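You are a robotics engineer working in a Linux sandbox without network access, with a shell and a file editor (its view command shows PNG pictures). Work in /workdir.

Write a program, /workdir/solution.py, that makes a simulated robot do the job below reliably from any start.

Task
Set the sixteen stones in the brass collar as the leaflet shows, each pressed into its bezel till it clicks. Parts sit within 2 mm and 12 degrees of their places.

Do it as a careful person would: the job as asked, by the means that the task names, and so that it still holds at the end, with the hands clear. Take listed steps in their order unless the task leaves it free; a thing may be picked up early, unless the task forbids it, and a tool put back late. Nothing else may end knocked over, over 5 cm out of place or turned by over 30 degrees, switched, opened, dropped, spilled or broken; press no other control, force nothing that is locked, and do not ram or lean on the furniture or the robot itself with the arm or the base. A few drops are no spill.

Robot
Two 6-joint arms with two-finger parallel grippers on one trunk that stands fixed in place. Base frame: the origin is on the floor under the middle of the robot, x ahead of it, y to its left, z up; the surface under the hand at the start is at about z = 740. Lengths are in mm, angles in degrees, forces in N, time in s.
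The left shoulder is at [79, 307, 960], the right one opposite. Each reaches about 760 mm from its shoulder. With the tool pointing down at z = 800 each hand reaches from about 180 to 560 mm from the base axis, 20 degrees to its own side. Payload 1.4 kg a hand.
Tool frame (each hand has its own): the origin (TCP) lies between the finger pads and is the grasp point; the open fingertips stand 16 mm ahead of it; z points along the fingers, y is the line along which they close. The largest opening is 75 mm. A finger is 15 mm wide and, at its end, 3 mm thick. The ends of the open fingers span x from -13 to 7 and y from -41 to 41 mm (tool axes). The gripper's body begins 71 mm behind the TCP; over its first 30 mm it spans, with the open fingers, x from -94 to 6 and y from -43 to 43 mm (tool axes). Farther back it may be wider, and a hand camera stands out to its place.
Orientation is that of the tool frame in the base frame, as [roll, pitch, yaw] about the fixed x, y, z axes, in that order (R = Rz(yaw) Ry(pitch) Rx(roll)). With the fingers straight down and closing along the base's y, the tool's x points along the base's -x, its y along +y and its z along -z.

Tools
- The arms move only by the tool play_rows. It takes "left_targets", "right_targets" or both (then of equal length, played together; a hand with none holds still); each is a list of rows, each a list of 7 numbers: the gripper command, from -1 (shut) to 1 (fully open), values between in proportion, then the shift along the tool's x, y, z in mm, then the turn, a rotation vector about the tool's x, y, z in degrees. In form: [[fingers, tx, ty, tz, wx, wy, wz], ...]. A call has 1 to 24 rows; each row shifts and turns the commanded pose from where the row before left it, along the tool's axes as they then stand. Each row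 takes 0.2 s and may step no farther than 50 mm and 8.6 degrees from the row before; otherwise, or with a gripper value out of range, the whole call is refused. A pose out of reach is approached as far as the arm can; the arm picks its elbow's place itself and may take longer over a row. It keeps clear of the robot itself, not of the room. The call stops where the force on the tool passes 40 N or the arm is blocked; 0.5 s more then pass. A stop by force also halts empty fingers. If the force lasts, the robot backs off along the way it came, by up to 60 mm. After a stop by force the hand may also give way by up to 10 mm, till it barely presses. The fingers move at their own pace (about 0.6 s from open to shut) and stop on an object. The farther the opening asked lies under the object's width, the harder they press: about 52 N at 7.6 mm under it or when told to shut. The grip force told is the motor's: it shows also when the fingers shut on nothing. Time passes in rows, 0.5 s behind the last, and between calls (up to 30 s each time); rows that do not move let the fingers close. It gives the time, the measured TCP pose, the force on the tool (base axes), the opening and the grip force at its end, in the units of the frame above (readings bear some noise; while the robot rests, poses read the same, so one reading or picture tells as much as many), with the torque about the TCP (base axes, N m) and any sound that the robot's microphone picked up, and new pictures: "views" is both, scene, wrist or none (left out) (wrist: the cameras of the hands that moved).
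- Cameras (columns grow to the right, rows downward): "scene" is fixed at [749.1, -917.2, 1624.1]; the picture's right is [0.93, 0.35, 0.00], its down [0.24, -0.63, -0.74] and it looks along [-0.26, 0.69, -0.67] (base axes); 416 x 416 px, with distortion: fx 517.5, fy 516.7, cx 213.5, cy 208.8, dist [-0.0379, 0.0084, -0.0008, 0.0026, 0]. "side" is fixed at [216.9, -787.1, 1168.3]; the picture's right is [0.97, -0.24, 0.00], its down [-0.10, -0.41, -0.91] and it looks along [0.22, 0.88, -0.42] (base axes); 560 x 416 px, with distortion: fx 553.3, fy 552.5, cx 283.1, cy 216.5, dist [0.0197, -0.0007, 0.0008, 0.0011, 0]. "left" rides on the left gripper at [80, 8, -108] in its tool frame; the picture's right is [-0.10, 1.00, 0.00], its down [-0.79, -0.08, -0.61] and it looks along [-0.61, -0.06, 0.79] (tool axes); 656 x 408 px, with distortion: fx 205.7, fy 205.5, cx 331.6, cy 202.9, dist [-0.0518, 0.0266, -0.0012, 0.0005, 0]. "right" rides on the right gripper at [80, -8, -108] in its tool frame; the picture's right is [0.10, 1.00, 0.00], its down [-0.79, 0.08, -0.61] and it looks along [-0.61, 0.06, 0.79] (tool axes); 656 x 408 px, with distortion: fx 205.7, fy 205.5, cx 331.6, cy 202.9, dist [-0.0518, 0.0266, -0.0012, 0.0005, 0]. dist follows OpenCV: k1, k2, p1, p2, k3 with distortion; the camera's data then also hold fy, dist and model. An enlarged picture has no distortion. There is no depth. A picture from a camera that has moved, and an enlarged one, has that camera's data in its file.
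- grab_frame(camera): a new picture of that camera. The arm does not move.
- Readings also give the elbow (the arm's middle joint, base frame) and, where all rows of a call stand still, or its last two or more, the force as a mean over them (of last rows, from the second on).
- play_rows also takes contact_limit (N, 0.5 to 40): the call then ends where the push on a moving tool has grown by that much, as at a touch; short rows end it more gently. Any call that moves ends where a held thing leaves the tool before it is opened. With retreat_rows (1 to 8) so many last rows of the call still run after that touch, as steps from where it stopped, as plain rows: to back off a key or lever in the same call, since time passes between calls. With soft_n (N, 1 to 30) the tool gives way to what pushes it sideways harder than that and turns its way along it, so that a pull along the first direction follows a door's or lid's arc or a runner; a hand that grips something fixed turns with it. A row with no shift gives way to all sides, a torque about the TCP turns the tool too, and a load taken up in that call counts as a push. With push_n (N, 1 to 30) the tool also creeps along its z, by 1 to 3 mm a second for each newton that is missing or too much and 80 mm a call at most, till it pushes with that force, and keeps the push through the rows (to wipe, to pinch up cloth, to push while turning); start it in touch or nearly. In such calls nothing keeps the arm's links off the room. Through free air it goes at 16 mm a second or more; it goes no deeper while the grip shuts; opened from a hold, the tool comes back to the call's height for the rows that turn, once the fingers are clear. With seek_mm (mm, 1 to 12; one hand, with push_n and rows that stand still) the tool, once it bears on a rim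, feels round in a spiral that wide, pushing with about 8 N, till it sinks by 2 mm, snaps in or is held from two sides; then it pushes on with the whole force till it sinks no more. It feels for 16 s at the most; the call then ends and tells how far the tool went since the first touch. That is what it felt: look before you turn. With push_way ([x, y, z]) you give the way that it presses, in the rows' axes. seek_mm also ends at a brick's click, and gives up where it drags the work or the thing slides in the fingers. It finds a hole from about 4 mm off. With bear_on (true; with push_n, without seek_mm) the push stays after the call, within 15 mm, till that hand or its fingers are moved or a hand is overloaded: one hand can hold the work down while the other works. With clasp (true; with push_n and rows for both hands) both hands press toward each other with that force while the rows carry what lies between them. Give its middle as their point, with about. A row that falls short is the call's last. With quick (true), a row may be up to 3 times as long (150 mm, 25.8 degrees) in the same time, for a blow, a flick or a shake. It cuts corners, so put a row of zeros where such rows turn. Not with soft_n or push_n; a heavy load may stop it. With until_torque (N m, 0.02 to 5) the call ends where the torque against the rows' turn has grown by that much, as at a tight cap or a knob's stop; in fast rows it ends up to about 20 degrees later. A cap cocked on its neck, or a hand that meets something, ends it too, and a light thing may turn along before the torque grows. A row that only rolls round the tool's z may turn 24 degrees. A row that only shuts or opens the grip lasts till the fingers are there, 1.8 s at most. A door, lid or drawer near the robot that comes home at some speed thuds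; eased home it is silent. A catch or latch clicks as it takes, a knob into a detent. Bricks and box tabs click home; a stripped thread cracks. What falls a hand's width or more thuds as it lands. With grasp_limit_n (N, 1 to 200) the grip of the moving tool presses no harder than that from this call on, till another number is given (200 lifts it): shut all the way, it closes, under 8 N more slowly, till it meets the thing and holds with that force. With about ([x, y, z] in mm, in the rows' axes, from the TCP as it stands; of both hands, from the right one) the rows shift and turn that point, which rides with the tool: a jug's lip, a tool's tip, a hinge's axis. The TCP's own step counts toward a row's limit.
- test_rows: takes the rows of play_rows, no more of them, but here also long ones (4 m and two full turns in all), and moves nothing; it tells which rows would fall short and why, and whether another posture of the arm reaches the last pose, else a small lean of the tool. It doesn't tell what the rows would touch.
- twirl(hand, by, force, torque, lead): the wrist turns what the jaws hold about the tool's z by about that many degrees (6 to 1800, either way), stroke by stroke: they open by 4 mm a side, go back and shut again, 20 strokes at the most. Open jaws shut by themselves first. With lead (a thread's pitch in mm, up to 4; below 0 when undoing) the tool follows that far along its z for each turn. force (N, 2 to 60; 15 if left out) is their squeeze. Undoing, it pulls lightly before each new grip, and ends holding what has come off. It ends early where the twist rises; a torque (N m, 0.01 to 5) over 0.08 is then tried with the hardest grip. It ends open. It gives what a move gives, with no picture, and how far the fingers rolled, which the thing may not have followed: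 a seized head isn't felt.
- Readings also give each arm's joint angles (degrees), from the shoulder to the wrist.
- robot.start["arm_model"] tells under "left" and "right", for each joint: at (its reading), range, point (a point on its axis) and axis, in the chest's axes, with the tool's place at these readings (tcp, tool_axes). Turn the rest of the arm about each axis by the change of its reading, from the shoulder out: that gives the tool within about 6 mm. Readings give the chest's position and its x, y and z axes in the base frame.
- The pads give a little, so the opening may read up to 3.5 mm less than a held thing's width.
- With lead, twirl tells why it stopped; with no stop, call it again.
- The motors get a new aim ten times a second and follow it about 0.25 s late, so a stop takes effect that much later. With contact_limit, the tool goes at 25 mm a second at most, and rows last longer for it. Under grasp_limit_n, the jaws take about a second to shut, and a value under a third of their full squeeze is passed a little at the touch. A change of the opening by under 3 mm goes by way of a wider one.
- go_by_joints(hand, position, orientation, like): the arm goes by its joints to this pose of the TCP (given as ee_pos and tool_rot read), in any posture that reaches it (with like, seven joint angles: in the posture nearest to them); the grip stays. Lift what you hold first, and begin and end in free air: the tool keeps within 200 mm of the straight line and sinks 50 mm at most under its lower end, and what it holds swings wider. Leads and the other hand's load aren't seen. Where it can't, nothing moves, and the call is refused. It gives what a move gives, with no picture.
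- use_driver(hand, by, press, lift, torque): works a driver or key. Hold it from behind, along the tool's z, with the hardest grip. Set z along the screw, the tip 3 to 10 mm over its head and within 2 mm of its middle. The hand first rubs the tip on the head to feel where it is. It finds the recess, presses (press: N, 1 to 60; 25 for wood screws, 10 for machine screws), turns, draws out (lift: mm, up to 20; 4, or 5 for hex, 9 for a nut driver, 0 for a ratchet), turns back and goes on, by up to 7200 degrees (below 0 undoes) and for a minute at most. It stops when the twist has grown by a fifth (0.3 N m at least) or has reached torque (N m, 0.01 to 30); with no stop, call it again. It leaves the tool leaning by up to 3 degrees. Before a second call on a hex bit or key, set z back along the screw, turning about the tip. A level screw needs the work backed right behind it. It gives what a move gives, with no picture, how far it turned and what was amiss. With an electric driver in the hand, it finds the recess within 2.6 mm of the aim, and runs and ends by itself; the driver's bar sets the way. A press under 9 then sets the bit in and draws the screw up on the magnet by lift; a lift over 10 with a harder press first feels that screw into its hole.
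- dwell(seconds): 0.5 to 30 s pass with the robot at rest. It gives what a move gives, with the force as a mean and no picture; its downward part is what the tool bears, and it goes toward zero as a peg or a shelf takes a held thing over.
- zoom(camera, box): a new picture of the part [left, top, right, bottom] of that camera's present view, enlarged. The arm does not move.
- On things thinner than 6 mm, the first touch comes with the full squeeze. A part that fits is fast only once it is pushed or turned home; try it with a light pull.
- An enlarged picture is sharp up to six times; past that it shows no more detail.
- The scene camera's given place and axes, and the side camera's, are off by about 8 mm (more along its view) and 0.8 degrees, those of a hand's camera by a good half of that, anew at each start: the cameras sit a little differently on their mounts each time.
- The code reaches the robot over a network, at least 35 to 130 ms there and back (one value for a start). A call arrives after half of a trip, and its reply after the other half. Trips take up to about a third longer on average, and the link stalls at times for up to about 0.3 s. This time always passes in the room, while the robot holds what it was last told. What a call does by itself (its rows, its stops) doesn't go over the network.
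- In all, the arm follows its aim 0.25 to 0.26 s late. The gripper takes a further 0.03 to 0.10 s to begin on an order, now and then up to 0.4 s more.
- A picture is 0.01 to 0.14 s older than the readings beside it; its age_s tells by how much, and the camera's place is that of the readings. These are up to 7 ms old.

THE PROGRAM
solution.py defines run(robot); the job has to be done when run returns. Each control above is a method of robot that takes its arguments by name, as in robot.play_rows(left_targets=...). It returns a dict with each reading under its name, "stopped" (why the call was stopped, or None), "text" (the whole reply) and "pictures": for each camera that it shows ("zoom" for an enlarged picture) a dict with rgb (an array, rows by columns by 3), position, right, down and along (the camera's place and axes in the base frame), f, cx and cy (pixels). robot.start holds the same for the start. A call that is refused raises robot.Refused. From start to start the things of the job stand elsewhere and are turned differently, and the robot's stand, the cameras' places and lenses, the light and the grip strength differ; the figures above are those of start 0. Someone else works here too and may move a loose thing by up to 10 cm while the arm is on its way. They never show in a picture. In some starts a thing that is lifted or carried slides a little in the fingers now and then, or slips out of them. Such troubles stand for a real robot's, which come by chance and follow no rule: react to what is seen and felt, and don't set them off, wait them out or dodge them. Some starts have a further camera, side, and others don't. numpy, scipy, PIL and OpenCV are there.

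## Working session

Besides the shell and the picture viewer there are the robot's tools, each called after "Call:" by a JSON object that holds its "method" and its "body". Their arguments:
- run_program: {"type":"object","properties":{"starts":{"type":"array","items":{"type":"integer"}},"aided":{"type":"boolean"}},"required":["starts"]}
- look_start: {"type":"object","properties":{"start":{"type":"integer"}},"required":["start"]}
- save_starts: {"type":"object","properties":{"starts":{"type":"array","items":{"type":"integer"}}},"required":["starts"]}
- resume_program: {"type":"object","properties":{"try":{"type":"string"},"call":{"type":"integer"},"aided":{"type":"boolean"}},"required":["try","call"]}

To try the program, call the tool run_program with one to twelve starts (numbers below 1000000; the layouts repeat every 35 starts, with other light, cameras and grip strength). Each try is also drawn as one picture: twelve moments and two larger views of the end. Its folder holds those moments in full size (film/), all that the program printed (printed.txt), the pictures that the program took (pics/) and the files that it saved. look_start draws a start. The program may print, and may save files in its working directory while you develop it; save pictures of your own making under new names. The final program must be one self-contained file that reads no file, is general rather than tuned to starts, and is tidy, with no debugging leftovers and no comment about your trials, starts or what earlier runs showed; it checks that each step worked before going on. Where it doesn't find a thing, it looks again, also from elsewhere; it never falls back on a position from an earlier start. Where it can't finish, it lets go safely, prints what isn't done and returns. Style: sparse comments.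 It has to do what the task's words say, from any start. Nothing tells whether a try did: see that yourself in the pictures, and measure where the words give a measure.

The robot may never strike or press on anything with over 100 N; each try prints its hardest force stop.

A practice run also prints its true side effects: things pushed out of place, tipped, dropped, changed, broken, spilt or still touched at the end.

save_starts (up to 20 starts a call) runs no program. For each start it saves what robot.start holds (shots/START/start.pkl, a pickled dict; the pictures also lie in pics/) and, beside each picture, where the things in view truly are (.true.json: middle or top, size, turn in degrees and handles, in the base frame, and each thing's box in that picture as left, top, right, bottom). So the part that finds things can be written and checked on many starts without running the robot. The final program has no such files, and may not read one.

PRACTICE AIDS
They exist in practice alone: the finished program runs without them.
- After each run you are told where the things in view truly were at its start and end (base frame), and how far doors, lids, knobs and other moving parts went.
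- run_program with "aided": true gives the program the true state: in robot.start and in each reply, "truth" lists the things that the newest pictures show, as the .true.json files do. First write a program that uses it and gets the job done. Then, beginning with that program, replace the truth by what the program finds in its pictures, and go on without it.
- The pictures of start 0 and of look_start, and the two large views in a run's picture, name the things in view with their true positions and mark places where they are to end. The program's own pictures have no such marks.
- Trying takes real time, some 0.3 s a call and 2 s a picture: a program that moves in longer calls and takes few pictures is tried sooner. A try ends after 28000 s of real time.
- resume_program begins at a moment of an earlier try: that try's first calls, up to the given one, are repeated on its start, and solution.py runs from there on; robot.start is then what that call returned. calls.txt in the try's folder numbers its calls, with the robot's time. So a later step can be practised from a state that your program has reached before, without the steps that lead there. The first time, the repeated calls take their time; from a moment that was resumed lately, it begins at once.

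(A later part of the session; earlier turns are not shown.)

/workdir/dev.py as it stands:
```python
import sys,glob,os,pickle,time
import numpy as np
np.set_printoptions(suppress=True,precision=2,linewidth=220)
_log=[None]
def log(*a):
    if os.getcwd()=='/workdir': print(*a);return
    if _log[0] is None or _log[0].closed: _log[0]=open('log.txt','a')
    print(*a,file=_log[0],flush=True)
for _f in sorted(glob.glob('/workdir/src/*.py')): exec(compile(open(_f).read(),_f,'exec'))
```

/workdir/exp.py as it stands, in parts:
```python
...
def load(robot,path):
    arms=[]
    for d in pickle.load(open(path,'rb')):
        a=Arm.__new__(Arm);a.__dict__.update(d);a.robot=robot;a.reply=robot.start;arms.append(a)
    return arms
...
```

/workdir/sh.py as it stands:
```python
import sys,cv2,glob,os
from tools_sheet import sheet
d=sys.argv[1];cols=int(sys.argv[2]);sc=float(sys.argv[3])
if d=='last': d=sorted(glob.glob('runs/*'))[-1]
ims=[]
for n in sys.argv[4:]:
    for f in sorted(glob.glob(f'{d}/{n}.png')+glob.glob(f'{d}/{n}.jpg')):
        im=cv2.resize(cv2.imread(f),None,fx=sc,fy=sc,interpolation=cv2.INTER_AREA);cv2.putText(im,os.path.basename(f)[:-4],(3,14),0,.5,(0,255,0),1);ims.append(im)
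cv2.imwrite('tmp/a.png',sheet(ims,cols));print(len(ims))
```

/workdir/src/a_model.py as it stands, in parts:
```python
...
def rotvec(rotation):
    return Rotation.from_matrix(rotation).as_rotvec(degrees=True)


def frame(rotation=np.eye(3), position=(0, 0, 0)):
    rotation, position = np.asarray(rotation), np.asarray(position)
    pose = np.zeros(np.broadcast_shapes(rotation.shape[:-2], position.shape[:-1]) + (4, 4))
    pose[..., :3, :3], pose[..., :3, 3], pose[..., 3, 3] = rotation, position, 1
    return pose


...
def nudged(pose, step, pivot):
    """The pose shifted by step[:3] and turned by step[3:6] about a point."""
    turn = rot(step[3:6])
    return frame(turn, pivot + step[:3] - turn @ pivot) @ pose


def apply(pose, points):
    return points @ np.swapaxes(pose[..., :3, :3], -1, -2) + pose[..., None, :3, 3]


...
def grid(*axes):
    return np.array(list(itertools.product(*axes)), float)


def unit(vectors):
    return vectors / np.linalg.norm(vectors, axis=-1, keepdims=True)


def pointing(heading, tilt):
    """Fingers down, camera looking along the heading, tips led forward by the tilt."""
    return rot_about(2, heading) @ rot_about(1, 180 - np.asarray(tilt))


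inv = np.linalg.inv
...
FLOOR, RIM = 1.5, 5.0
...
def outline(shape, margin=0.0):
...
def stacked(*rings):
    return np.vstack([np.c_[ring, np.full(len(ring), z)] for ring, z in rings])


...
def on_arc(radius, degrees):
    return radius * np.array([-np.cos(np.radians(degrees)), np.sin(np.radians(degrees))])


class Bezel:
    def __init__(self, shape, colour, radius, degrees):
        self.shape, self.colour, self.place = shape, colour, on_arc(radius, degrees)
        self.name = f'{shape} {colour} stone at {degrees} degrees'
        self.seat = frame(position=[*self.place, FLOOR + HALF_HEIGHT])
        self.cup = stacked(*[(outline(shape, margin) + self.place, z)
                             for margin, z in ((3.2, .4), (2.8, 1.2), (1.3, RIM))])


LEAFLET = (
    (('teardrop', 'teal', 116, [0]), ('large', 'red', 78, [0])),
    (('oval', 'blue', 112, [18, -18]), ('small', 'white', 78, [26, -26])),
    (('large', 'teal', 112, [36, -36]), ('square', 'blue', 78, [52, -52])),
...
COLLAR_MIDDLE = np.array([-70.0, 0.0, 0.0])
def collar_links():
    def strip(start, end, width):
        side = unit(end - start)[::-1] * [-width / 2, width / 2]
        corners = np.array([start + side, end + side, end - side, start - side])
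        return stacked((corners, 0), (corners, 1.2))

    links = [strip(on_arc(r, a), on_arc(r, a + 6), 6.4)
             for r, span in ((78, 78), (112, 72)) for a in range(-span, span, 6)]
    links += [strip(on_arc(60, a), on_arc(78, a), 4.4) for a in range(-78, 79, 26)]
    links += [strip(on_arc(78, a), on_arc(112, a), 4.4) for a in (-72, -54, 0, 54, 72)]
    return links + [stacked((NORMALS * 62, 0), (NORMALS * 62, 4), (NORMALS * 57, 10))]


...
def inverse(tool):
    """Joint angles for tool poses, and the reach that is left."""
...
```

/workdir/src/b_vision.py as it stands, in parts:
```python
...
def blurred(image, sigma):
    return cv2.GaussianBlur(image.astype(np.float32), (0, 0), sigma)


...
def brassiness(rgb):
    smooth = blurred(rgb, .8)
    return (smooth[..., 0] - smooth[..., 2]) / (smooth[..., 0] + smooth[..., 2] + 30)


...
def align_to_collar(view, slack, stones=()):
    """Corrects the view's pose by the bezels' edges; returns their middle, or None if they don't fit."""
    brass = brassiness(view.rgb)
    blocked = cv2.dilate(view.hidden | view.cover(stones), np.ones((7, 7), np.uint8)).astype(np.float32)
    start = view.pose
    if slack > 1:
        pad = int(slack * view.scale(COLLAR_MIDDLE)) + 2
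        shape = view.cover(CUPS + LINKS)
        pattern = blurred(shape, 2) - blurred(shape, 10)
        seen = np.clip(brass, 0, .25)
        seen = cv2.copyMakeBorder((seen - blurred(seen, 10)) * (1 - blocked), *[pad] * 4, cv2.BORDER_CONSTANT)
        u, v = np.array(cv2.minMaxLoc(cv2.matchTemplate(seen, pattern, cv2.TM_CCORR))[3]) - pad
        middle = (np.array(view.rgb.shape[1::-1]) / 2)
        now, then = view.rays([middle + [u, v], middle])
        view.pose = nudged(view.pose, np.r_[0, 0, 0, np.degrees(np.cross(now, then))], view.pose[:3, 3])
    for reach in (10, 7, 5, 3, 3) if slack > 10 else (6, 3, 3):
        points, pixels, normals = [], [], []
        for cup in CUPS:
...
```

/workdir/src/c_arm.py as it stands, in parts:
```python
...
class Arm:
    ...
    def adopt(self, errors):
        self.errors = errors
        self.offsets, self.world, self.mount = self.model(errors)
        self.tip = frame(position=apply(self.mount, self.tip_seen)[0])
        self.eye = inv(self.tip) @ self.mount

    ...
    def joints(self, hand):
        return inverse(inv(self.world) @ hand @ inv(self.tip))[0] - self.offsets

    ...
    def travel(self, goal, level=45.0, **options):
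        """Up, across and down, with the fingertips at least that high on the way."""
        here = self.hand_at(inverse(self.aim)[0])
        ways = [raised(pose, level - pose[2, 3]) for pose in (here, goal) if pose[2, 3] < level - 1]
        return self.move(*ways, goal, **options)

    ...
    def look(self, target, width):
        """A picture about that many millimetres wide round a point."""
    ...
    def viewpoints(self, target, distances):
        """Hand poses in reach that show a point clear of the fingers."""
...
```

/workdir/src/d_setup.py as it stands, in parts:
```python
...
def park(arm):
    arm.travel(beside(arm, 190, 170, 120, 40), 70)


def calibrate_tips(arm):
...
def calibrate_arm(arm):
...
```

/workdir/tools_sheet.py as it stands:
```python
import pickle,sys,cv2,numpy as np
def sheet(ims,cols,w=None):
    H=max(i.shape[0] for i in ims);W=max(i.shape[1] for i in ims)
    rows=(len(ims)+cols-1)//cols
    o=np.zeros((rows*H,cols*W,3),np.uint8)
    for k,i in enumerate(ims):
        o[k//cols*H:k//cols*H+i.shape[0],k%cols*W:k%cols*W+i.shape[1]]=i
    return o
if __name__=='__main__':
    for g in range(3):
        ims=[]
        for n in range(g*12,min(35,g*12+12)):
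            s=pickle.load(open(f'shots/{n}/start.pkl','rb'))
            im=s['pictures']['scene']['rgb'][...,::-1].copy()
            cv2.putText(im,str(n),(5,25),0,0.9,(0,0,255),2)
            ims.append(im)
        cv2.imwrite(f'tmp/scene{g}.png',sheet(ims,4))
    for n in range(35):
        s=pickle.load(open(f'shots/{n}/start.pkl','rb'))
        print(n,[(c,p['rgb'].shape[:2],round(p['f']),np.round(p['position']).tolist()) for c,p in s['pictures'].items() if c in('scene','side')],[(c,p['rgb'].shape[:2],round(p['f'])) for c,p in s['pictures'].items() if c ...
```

```bash
cd /workdir && cat devlib.py | head -80; ls start0/pics shots/1 shots/1/pics; python3 -c "
import json
d=json.load(open('shots/1/pics/000_scene.true.json')) if 0 else None
"; ls runs; cat runs/$(ls runs | tail -1)/printed.txt | head -40
```

```text
import numpy as np, pickle, cv2
from scipy.spatial.transform import Rotation as Rot
def rv(v): return Rot.from_rotvec(np.radians(v)).as_matrix()
def rpy(a): return Rot.from_euler('xyz',a,degrees=True).as_matrix()
def torv(R): return np.degrees(Rot.from_matrix(R).as_rotvec())
DOWN=np.diag([-1.,1,-1])
def tool(yaw,tilt=0,lean=0):
    # yaw: heading of the tool's -x; tilt>0: fingers lead away from the camera side
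    return rv([0,0,yaw])@rv([0,-tilt,0])@rv([lean,0,0])@DOWN
class Arm:
    def __init__(s,robot,side):
        s.r=robot;s.side=side;s.last=robot.start;s.g=1.0
        s.p,s.R=s.meas()
    def meas(s):
        return np.array(s.last[s.side+'_ee_pos']),rpy(s.last[s.side+'_tool_rot'])
    def rows(s,p,R,step=35,turn=7,g=None):
        if g is not None: s.g=g
        w=torv(s.R.T@R);d=np.array(p)-s.p
        n=int(max(1,np.ceil(np.linalg.norm(d)/step),np.ceil(np.linalg.norm(w)/turn)))
        out=[]
        for i in range(n):
            out.append([s.g,*(s.R.T@d/n),*(w/n)]);s.R=s.R@rv(w/n)
        s.p=np.array(p,float)
        return [[float(x) for x in r] for r in out]
    def play(s,rows,**k):
        for i in range(0,len(rows),24):
            s.last=s.r.play_rows(**{s.side+'_targets':rows[i:i+24]},**k)
        return s.last
    def go(s,p,R=None,step=35,turn=7,g=None,hold=0,**k):
        rows=s.rows(p,s.R if R is None else R,step,turn,g)
        return s.play(rows+[[s.g,0,0,0,0,0,0]]*hold,**k)
    def show(s,tag=''):
        p,R=s.meas();l=s.last;n=s.side
        print(tag,'t',l['time'],'p',p,'err',np.round(p-s.p,1),'rerr',np.round(torv(R@s.R.T),1),'F',l[n+'_contact_force'],'gap',l[n+'_finger_gap'],'q',l[n+'_joint angles'],l['stopped'])
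def project(c,P):
    d=np.atleast_2d(P)-c['position']
    x=d@c['right']/(d@c['along']);y=d@c['down']/(d@c['along'])
    if 'dist' in c and c['dist'] is not None:
        k1,k2,p1,p2,k3=c['dist'];r=x*x+y*y;a=1+k1*r+k2*r*r+k3*r**3
        x,y=x*a+2*p1*x*y+p2*(r+2*x*x),y*a+p1*(r+2*y*y)+2*p2*x*y
    return np.c_[c['f']*x+c['cx'],c.get('fy',c['f'])*y+c['cy']]

BASE={'left':np.array([60.,300,960]),'right':np.array([60.,-300,960])}
def ik(side,p,R):
    # returns (margin, angles): spare reach in mm, [base, shoulder, elbow, pitch, yaw, roll]
    W=np.array(p)-R@[44.0,0,166.0]-BASE[side]
    a=np.arctan2(W[1],W[0]);Q=rv([0,0,-np.degrees(a)])@R
    z=Q[:,2];pitch=np.arctan2(z[0],-z[2]);yaw=np.arcsin(z[1])
    Q0=rv([0,-np.degrees(pitch),0])@rv([np.degrees(yaw),0,0])@DOWN
    M=Q0.T@Q;roll=np.arctan2(M[1,0],M[0,0])
    r=np.hypot(W[0],W[1])-20-74.1*np.sin(pitch);h=W[2]+74.1*np.cos(pitch)
    d=np.hypot(r,h);L1,L2=264.0,252.2
    bend=np.arccos(np.clip((d*d-L1*L1-L2*L2)/(2*L1*L2),-1,1))
    sh=np.arctan2(r,h)-np.arctan2(L2*np.sin(bend),L1+L2*np.cos(bend))
    q=np.degrees([a,sh,bend,np.pi-pitch-sh-bend,yaw,roll])+[0,0,13.75,-13.75,0,0]
    return L1+L2-d,q
def ok(side,p,R,spare=12):
    m,q=ik(side,p,R)
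    return m>spare and abs(q[3])<85 and abs(q[5])<114 and q[2]<165
def smooth(s,p,R=None,speed=30,turn=7,g=None,hold=2,**k):
    R=s.R if R is None else R
    p0,R0=s.p.copy(),s.R.copy();w=torv(R0.T@R);d=np.array(p)-p0
    n=int(np.ceil(1.57*max(np.linalg.norm(d)/speed,np.linalg.norm(w)/turn)))+2
    rows=[]
    for t in (1-np.cos(np.pi*np.arange(1,n+1)/n))/2:
        rows+=s.rows(p0+t*d,R0@rv(t*w),50,8.5,g)
    return s.play(rows+[[s.g,0,0,0,0,0,0]]*hold,**k)
Arm.smooth=smooth
def zoom_at(robot,side,u,v,z):
    w,h=656/z,408/z
    l=int(np.clip(u-w/2,0,656-w));t=int(np.clip(v-h/2,0,408-h))
    return robot.zoom(camera=side,box=[l,t,int(l+w),int(t+h)])

def fk(side,q):
    a,sh,el,wp,yaw,roll=np.radians(q);bend=el-np.radians(13.75);pitch=np.pi-sh-el-wp
    r=20+264*np.sin(sh)+252.2*np.sin(sh+bend)+74.1*np.sin(pitch);h=264*np.cos(sh)+252.2*np.cos(sh+bend)-74.1*np.cos(pitch)
    R=rv([0,0,q[0]])@rv([0,-np.degrees(pitch),0])@rv([q[4],0,0])@DOWN@rv([0,0,q[5]])
    return BASE[side]+[r*np.cos(a),r*np.sin(a),h]+R@[44.0,0,166.0],R
def jgo(s,p,R,hold=3,g=None,**k):
    q0=ik(s.side,s.p,s.R)[1];q1=ik(s.side,p,R)[1];p0=s.p.copy()
shots/1:
pics
start.pkl

shots/1/pics:
000_left.json
000_left.png
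000_left.true.json
000_right.json
000_right.png
000_right.true.json
000_scene.json
000_scene.png
000_scene.true.json
000_side.json
000_side.png
000_side.true.json

start0/pics:
000_left.json
000_left.png
000_right.json
000_right.png
000_scene.json
000_scene.png
000_side.json
000_side.png
002_start1
004_start17
005_start0
006_start24
007_start8
008_start0
008_start24
008_start5
009_start4
009_start5
010_start5
011_start0
012_start0
013_start0
014_start0
015_start0
016_start0
017_start0
018_start0
```

View /workdir/start0/pics/000_scene.png

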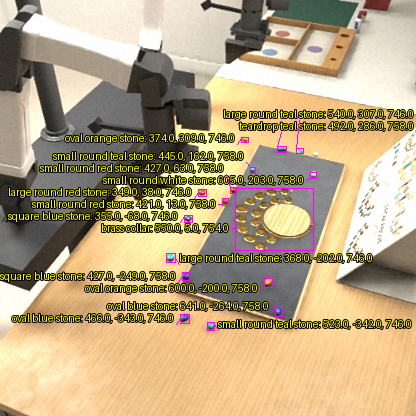

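```bash
cd /workdir && python3 -c "
import json,pickle
d=json.load(open('shots/1/pics/000_scene.true.json'))
print(type(d)); 
for t in (d if isinstance(d,list) else d['things']): print(t)
s=pickle.load(open('shots/1/start.pkl','rb'));print(s.keys())
"; ls runs/018_start0 runs/017_start0 runs/006_start24 runs/006_start24/pics | head -120
```

```text
<class 'dict'>
{'name': 'small round red stone', 'centre': [465.0, 492.0, 746.0], 'size': [15.0, 15.0, 12.0], 'yaw': 71.0, 'tilt': 0, 'foot_top_z': [740.0, 752.0], 'box': [91, 319, 102, 331]}
{'name': 'square blue stone', 'centre': [402.0, 67.0, 746.0], 'size': [15.0, 15.0, 12.0], 'yaw': 8.0, 'tilt': 0, 'foot_top_z': [740.0, 752.0], 'box': [258, 237, 267, 244]}
{'name': 'small round white stone', 'centre': [353.0, 435.0, 746.0], 'size': [15.0, 15.0, 12.0], 'yaw': 25.0, 'tilt': 0, 'foot_top_z': [740.0, 752.0], 'box': [183, 321, 194, 333]}
{'name': 'large round red stone', 'centre': [532.0, -60.0, 758.0], 'size': [20.0, 20.0, 12.0], 'yaw': 6.0, 'tilt': 0, 'foot_top_z': [752.0, 764.0], 'box': [230, 208, 237, 214]}
{'name': 'small round white stone', 'centre': [506.0, 508.0, 746.0], 'size': [15.0, 15.0, 12.0], 'yaw': 58.0, 'tilt': 0, 'foot_top_z': [740.0, 752.0], 'box': [60, 316, 72, 328]}
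{'name': 'square blue stone', 'centre': [308.0, 35.0, 746.0], 'size': [15.0, 15.0, 12.0], 'yaw': 28.0, 'tilt': 0, 'foot_top_z': [740.0, 752.0], 'box': [307, 240, 315, 247]}
{'name': 'small round red stone', 'centre': [628.0, 351.0, 758.0], 'size': [15.0, 15.0, 12.0], 'yaw': 34.0, 'tilt': 0, 'foot_top_z': [752.0, 764.0], 'box': [77, 256, 86, 264]}
{'name': 'small round teal stone', 'centre': [626.0, 408.0, 758.0], 'size': [15.0, 15.0, 12.0], 'yaw': 110.0, 'tilt': 0, 'foot_top_z': [752.0, 764.0], 'box': [53, 267, 63, 276]}
{'name': 'oval orange stone', 'centre': [574.0, 354.0, 758.0], 'size': [14.0, 22.0, 12.0], 'yaw': 41.0, 'tilt': 0, 'foot_top_z': [752.0, 764.0], 'box': [100, 262, 108, 272]}
{'name': 'large round teal stone', 'centre': [513.0, -124.0, 758.0], 'size': [20.0, 20.0, 12.0], 'yaw': 14.0, 'tilt': 0, 'foot_top_z': [752.0, 764.0], 'box': [247, 203, 256, 209]}
{'name': 'oval blue stone', 'centre': [605.0, -29.0, 758.0], 'size': [14.0, 22.0, 12.0], 'yaw': -88.0, 'tilt': 0, 'foot_top_z': [752.0, 764.0], 'box': [197, 207, 205, 213]}
{'name': 'teardrop teal stone', 'centre': [392.0, 409.0, 746.0], 'size': [19.0, 27.0, 12.0], 'yaw': -177.0, 'tilt': 171, 'foot_top_z': [738.0, 754.0], 'box': [169, 304, 183, 317]}
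{'name': 'oval blue stone', 'centre': [411.0, -174.0, 746.0], 'size': [14.0, 22.0, 12.0], 'yaw': -84.0, 'tilt': 0, 'foot_top_z': [740.0, 752.0], 'box': [292, 209, 301, 214]}
{'name': 'large round teal stone', 'centre': [365.0, 367.0, 746.0], 'size': [20.0, 20.0, 12.0], 'yaw': 168.0, 'tilt': 0, 'foot_top_z': [740.0, 752.0], 'box': [199, 299, 213, 310]}
{'name': 'oval orange stone', 'centre': [441.0, -60.0, 758.0], 'size': [14.0, 22.0, 12.0], 'yaw': 57.0, 'tilt': 0, 'foot_top_z': [752.0, 764.0], 'box': [265, 213, 272, 220]}
{'name': 'small round teal stone', 'centre': [713.0, -153.0, 746.0], 'size': [15.0, 15.0, 12.0], 'yaw': -22.0, 'tilt': 0, 'foot_top_z': [740.0, 752.0], 'box': [187, 196, 192, 201]}
dict_keys(['stopped', 'text', 'time', 'left_ee_pos', 'left_tool_rot', 'left_contact_force', 'left_moment', 'left_finger_gap', 'left_gripper_force', 'left_joint angles', 'left_elbow', 'right_ee_pos', 'right_tool_rot', 'right_contact_force', 'right_moment', 'right_finger_gap', 'right_gripper_force', 'right_joint angles', 'right_elbow', 'chest position', 'chest axes', 'pictures', 'arm_model'])
runs/006_start24:
calls.txt
film
film.png
pics
printed.txt
solution.py

runs/006_start24/pics:
000_left.json
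000_left.png
000_right.json
000_right.png
000_scene.json
000_scene.png
000_side.json
000_side.png
008_zoom.json
008_zoom.png
013_zoom.json
013_zoom.png
018_zoom.json
018_zoom.png
023_zoom.json
023_zoom.png
028_zoom.json
028_zoom.png
034_zoom.json
034_zoom.png
039_zoom.json
039_zoom.png
044_zoom.json
044_zoom.png
049_zoom.json
049_zoom.png
053_zoom.json
053_zoom.png
054_zoom.json
054_zoom.png
055_zoom.json
055_zoom.png
057_zoom.json
057_zoom.png
058_zoom.json
058_zoom.png
059_zoom.json
059_zoom.png
063_zoom.json
063_zoom.png
064_zoom.json
064_zoom.png
065_zoom.json
065_zoom.png
069_zoom.json
069_zoom.png
070_zoom.json
070_zoom.png
071_zoom.json
071_zoom.png
074_zoom.json
074_zoom.png
075_zoom.json
075_zoom.png
076_zoom.json
076_zoom.png
083_zoom.json
083_zoom.png
087_zoom.json
087_zoom.png
092_zoom.json
092_zoom.png
097_zoom.json
097_zoom.png
102_zoom.json
102_zoom.png
106_zoom.json
106_zoom.png
112_zoom.json
112_zoom.png
117_zoom.json
117_zoom.png
121_zoom.json
121_zoom.png
126_zoom.json
126_zoom.png
130_zoom.json
130_zoom.png
134_zoom.json
134_zoom.png
135_zoom.json
135_zoom.png
136_zoom.json
136_zoom.png
138_zoom.json
138_zoom.png
139_zoom.json
139_zoom.png
140_zoom.json
140_zoom.png
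143_zoom.json
143_zoom.png
144_zoom.json
144_zoom.png
145_zoom.json
145_zoom.png
148_zoom.json
148_zoom.png
149_zoom.json
149_zoom.png
150_zoom.json
150_zoom.png
154_zoom.json
154_zoom.png
155_zoom.json
155_zoom.png
156_zoom.json
156_zoom.png

runs/017_start0:
calls.txt
```

```bash
cd /workdir && ls runs/017_start0 runs/018_start0 runs/016_start0 | tr '\n' ' '; python3 sh.py runs/006_start24/pics 3 0.7 008_zoom 018_zoom 053_zoom 057_zoom 063_zoom 087_zoom 112_zoom 134_zoom 148_zoom
```

```text
runs/016_start0: calls.txt film film.png log.txt pics printed.txt s0_drop.png s0_h0.png s0_h1.png s0_h2.png s0_h3.png s0_lift.png s0_out.png s0_press1.png s0_press7.png s0_shut.png s1_drop.png s1_h0.png s1_h1.png s1_h2.png s1_h3.png s1_lift.png s1_out.png s1_press1.png s1_press7.png s1_shut.png solution.py  runs/017_start0: calls.txt film film.png log.txt pics printed.txt solution.py  runs/018_start0: calls.txt film film.png log.txt low15.png low38.png pics printed.txt solution.py top-100.png top-25.png top30.png 9
```

View /workdir/tmp/a.png

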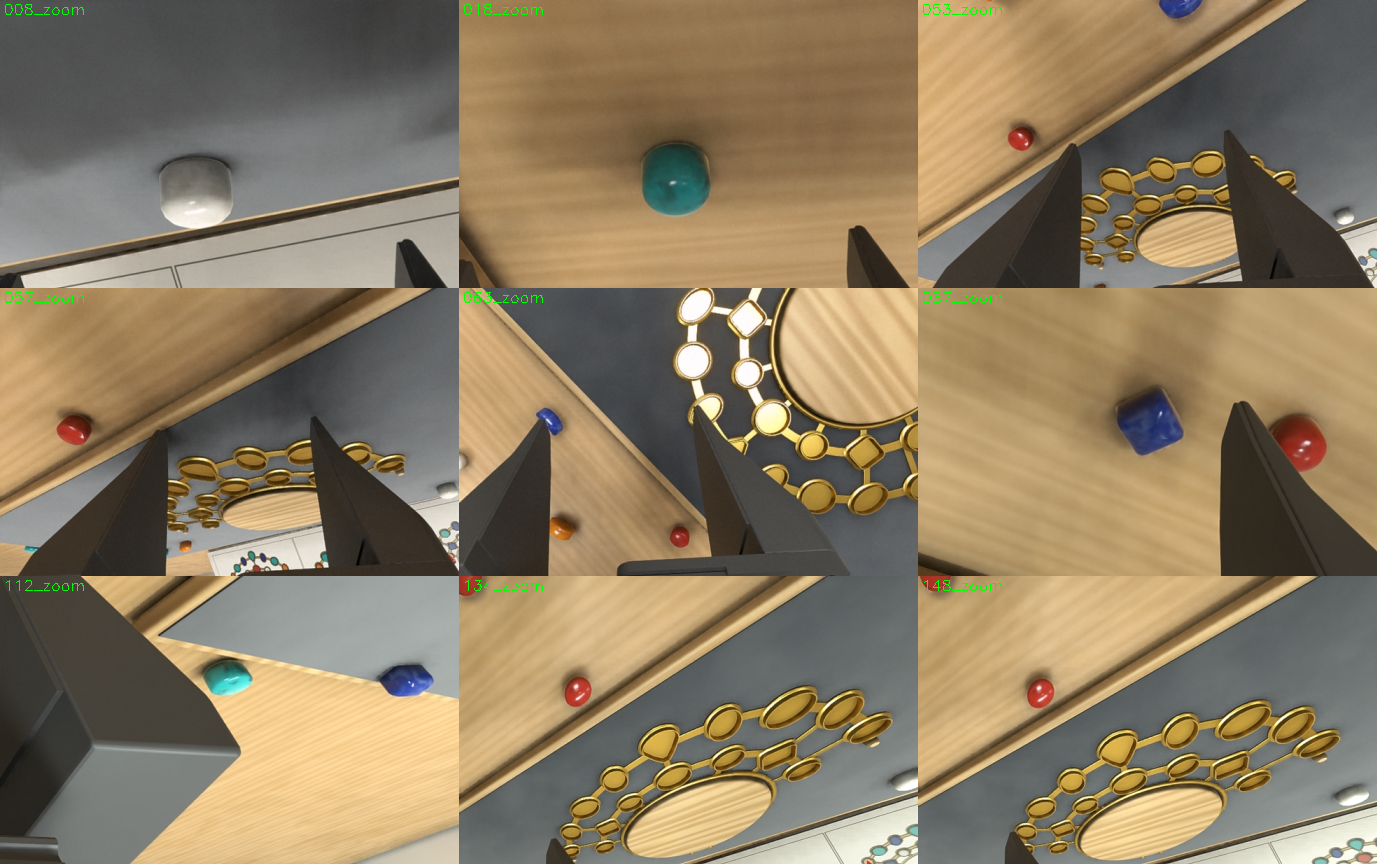

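```bash
cd /workdir && python3 - <<'E'
import re
s=open('src/a_model.py').read()
s=s.replace("""        self.cup = stacked(*[(outline(shape, margin) + self.place, z)
                             for margin, z in ((3.2, .4), (2.8, 1.2), (1.3, RIM))])""","""        self.cup = stacked((outline(shape, 3.25) + self.place, 1), (outline(shape, 1.7) + self.place, RIM))""")
s=s.replace("116, [0]","116.5, [0]").replace(", 112, [",", 112.5, [").replace("(112, 72)","(112.5, 72)").replace("on_arc(112, a)","on_arc(112.5, a)")
open('src/a_model.py','w').write(s)
s=open('src/b_vision.py').read()
s=s.replace("""    brass = brassiness(view.rgb)
    blocked""","""    brass = blurred(view.rgb, .8) @ np.float32([2, 0, -1.5]) / 400
    blocked""").replace("seen = np.clip(brass, 0, .25)","seen = np.clip(brassiness(view.rgb), 0, .25)")
open('src/b_vision.py','w').write(s)
E
cat > tmp/t1.py <<'E'
import sys; sys.path.insert(0,'/workdir')
from dev import *
V=pickle.load(open('data/ba.pkl','rb'))
print(type(V),len(V),type(V[0]))
rng=np.random.default_rng(0);o=[]
t=time.time()
for v in V:
    if isinstance(v,tuple): v=v[0]
    p0=v.pose.copy();v.pose=nudged(p0,rng.normal(size=6)*[2,2,2,.4,.4,.4],COLLAR_MIDDLE)
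    m=align_to_collar(v,6)
    if m is None: print('fail');continue
    d=v.pose@inv(p0);o.append(np.r_[v.quality,apply(d,m)[0]-m,rotvec(d[:3,:3])])
o=np.array(o);print(o.mean(0),o.std(0),(time.time()-t)/len(V))
E
python3 tmp/t1.py
python3 - <<'E'
import json,glob,pickle,numpy as np
C=pickle.load(open('/workdir/data/collars.pkl','rb'))
for n in range(35):
    T={}
    for f in glob.glob(f'/workdir/shots/{n}/pics/*.true.json'):
        d=json.load(open(f))
        for t in d['things']:
            if 'stone' in t['name']: T[(t['name'],tuple(t['centre']))]=t
    o=[f"{t['name'].replace(' stone','').replace(' round','')}@({t['centre'][0]-C[n][0]:.0f},{t['centre'][1]-C[n][1]:.0f},{t['centre'][2]-752:.0f}) t{t['tilt']}" for t in T.values() if t['tilt']>3]
    if o: print(n,len(T),'; '.join(o))
E
```

```text
<class 'list'> 48 <class 'dev.View'>
[404.94   0.27  -0.76   0.26   0.16  -0.02  -0.05   0.  ] [146.15   0.05   0.25   0.69   0.35   0.2    0.21   0.09] 0.04988675812880198
1 16 teardrop teal@(-198,261,-6) t171
3 16 small red@(-44,292,-5) t90; oval blue@(-179,-125,-5) t90
4 16 small white@(25,321,-6) t164; square blue@(-183,-281,-5) t90
8 16 oval orange@(-100,-299,-1) t48
9 16 small red@(-141,292,-5) t90; oval orange@(-174,-116,-5) t90; teardrop teal@(14,294,-3) t34
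11 16 small white@(-16,314,-5) t126
13 16 square blue@(-190,49,-6) t164; small white@(2,307,-6) t180; small teal@(-197,-278,-5) t126
15 16 square blue@(-193,-245,-6) t164
19 16 small teal@(-203,23,-5) t90
20 16 large teal@(-198,8,-2) t90
21 16 small red@(-221,127,-6) t164
22 16 square blue@(-180,-98,-6) t164
24 16 small red@(-185,-30,-6) t164; oval orange@(-179,45,-5) t90; large teal@(-82,-312,-6) t180; oval blue@(-194,104,-5) t122
26 16 teardrop teal@(-193,47,-6) t179
27 16 large teal@(-176,257,-1) t59
29 16 large teal@(-180,-51,-2) t90; teardrop teal@(-173,24,1) t54
30 16 large teal@(-178,-76,-2) t90
32 16 small white@(-204,-1,-5) t90; large teal@(-12,309,-2) t90
34 16 small red@(-195,-30,-5) t90
```

```bash
cd /workdir && cat > solution.py <<'E'
import sys; sys.path.insert(0,'/workdir')
from exp import *
def framed(eyes,target,spots,width):
    local=apply(inv(eyes),np.vstack([target,spots]));flat=local[...,:2]/np.maximum(local[...,2:],1)
    half=width/2/local[:,:1,2:]*[1,.62]
    inside=(abs(flat[:,1:]-flat[:,:1])<half*.92).all(-1)&(abs(flat[:,1:])<[1.45,.9]).all(-1)
    free=(flat[:,1:,1]<-.18)|(abs(flat[:,1:,0])>.25+flat[:,1:,1])
    steep=unit(eyes[:,None,:3,3]-spots)[...,2]
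    return inside&free&(steep>.65),steep
def run(robot):
    out=dict(survey=[],close=[],truth={})
    def note(r):
        for t in r.get('truth',[]): out['truth'][t['name'],tuple(t['centre'])]=t
    note(robot.start)
    arms=[Arm(robot,s,frame(position=[636,50,752])) for s in('left','right')]
    for a in arms: calibrate_tips(a);park(a)
    for a in arms:
        a.collar=arms[0].collar;a.adopt(a.errors);a.gap=0
        calibrate_arm(a);park(a)
    W=arms[0].collar;out['collar']=W;log('t',a.reply['time'])
    S=grid(np.arange(*AREA[:,0],20),np.arange(*AREA[:,1],20),[0])
    S=S[~((S[:,0]>100)&(abs(S[:,1])<220))]
    for a in arms:
        spots=S[S[:,1]*a.sign>-15];spots=spots[spots[:,0]>a.world[0,3]+130]
        while len(spots):
            first=spots[0];best=(0,)
            near=spots[norm(spots-first,axis=1)<200]
            target=near.mean(0)
            hands=a.viewpoints(target,(230,300,370))
            if len(hands):
                ok,steep=framed(hands@a.eye,target,spots,420)
                score=(ok*steep).sum(1)+30*ok[:,0]-.1*abs(a.joints(hands)-inverse(a.aim)[0]).max(1)
                k=score.argmax()
            if not len(hands) or not ok[k].any(): spots=spots[1:];continue
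            a.travel(hands[k],70,rest=2);v=a.look(target,420);v.side=a.side;out['survey'].append(v)
            seen=ok[k];log('scan',a.side,target,seen.sum(),seen[0],len(spots),a.reply['time']);seen[0]=True;spots=spots[~seen]
        if a.side=='left':
            a.travel(frame(pointing(-35,40),[-150,120,110]),70,rest=2);v=a.look([150,0,110],420);cv2.imwrite('leaflet.png',v.rgb[...,::-1])
        for key,t in list(out['truth'].items()):
            if 'stone' not in t['name']: continue
            p=apply(inv(W),np.array(t['centre']))[0]
            if p[1]*a.sign<0: continue
            hands=a.viewpoints(p,(150,190));V=[]
            if not len(hands): hands=a.viewpoints(p,(230,280))
            rays=unit((hands@a.eye)[:,:3,3]-p);prev=None
            for j in range(2):
                score=-abs(rays[:,2]-.68)*3-.01*abs(a.joints(hands)-inverse(a.aim)[0]).max(1)
                if prev is not None: score-=np.maximum(rays@prev,.5)*3
                k=score.argmax();prev=rays[k]
                a.travel(hands[k],45,rest=2);v=a.look(p,90);v.side=a.side;V.append(v)
            out['close'].append((t,V))
        park(a)
    out['arms']=[{k:v for k,v in a.__dict__.items() if k not in('robot','reply')} for a in arms]
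    log('t',a.reply['time'])
    pickle.dump(out,open('set.pkl','wb'))
E
```

```text
(no output)
```

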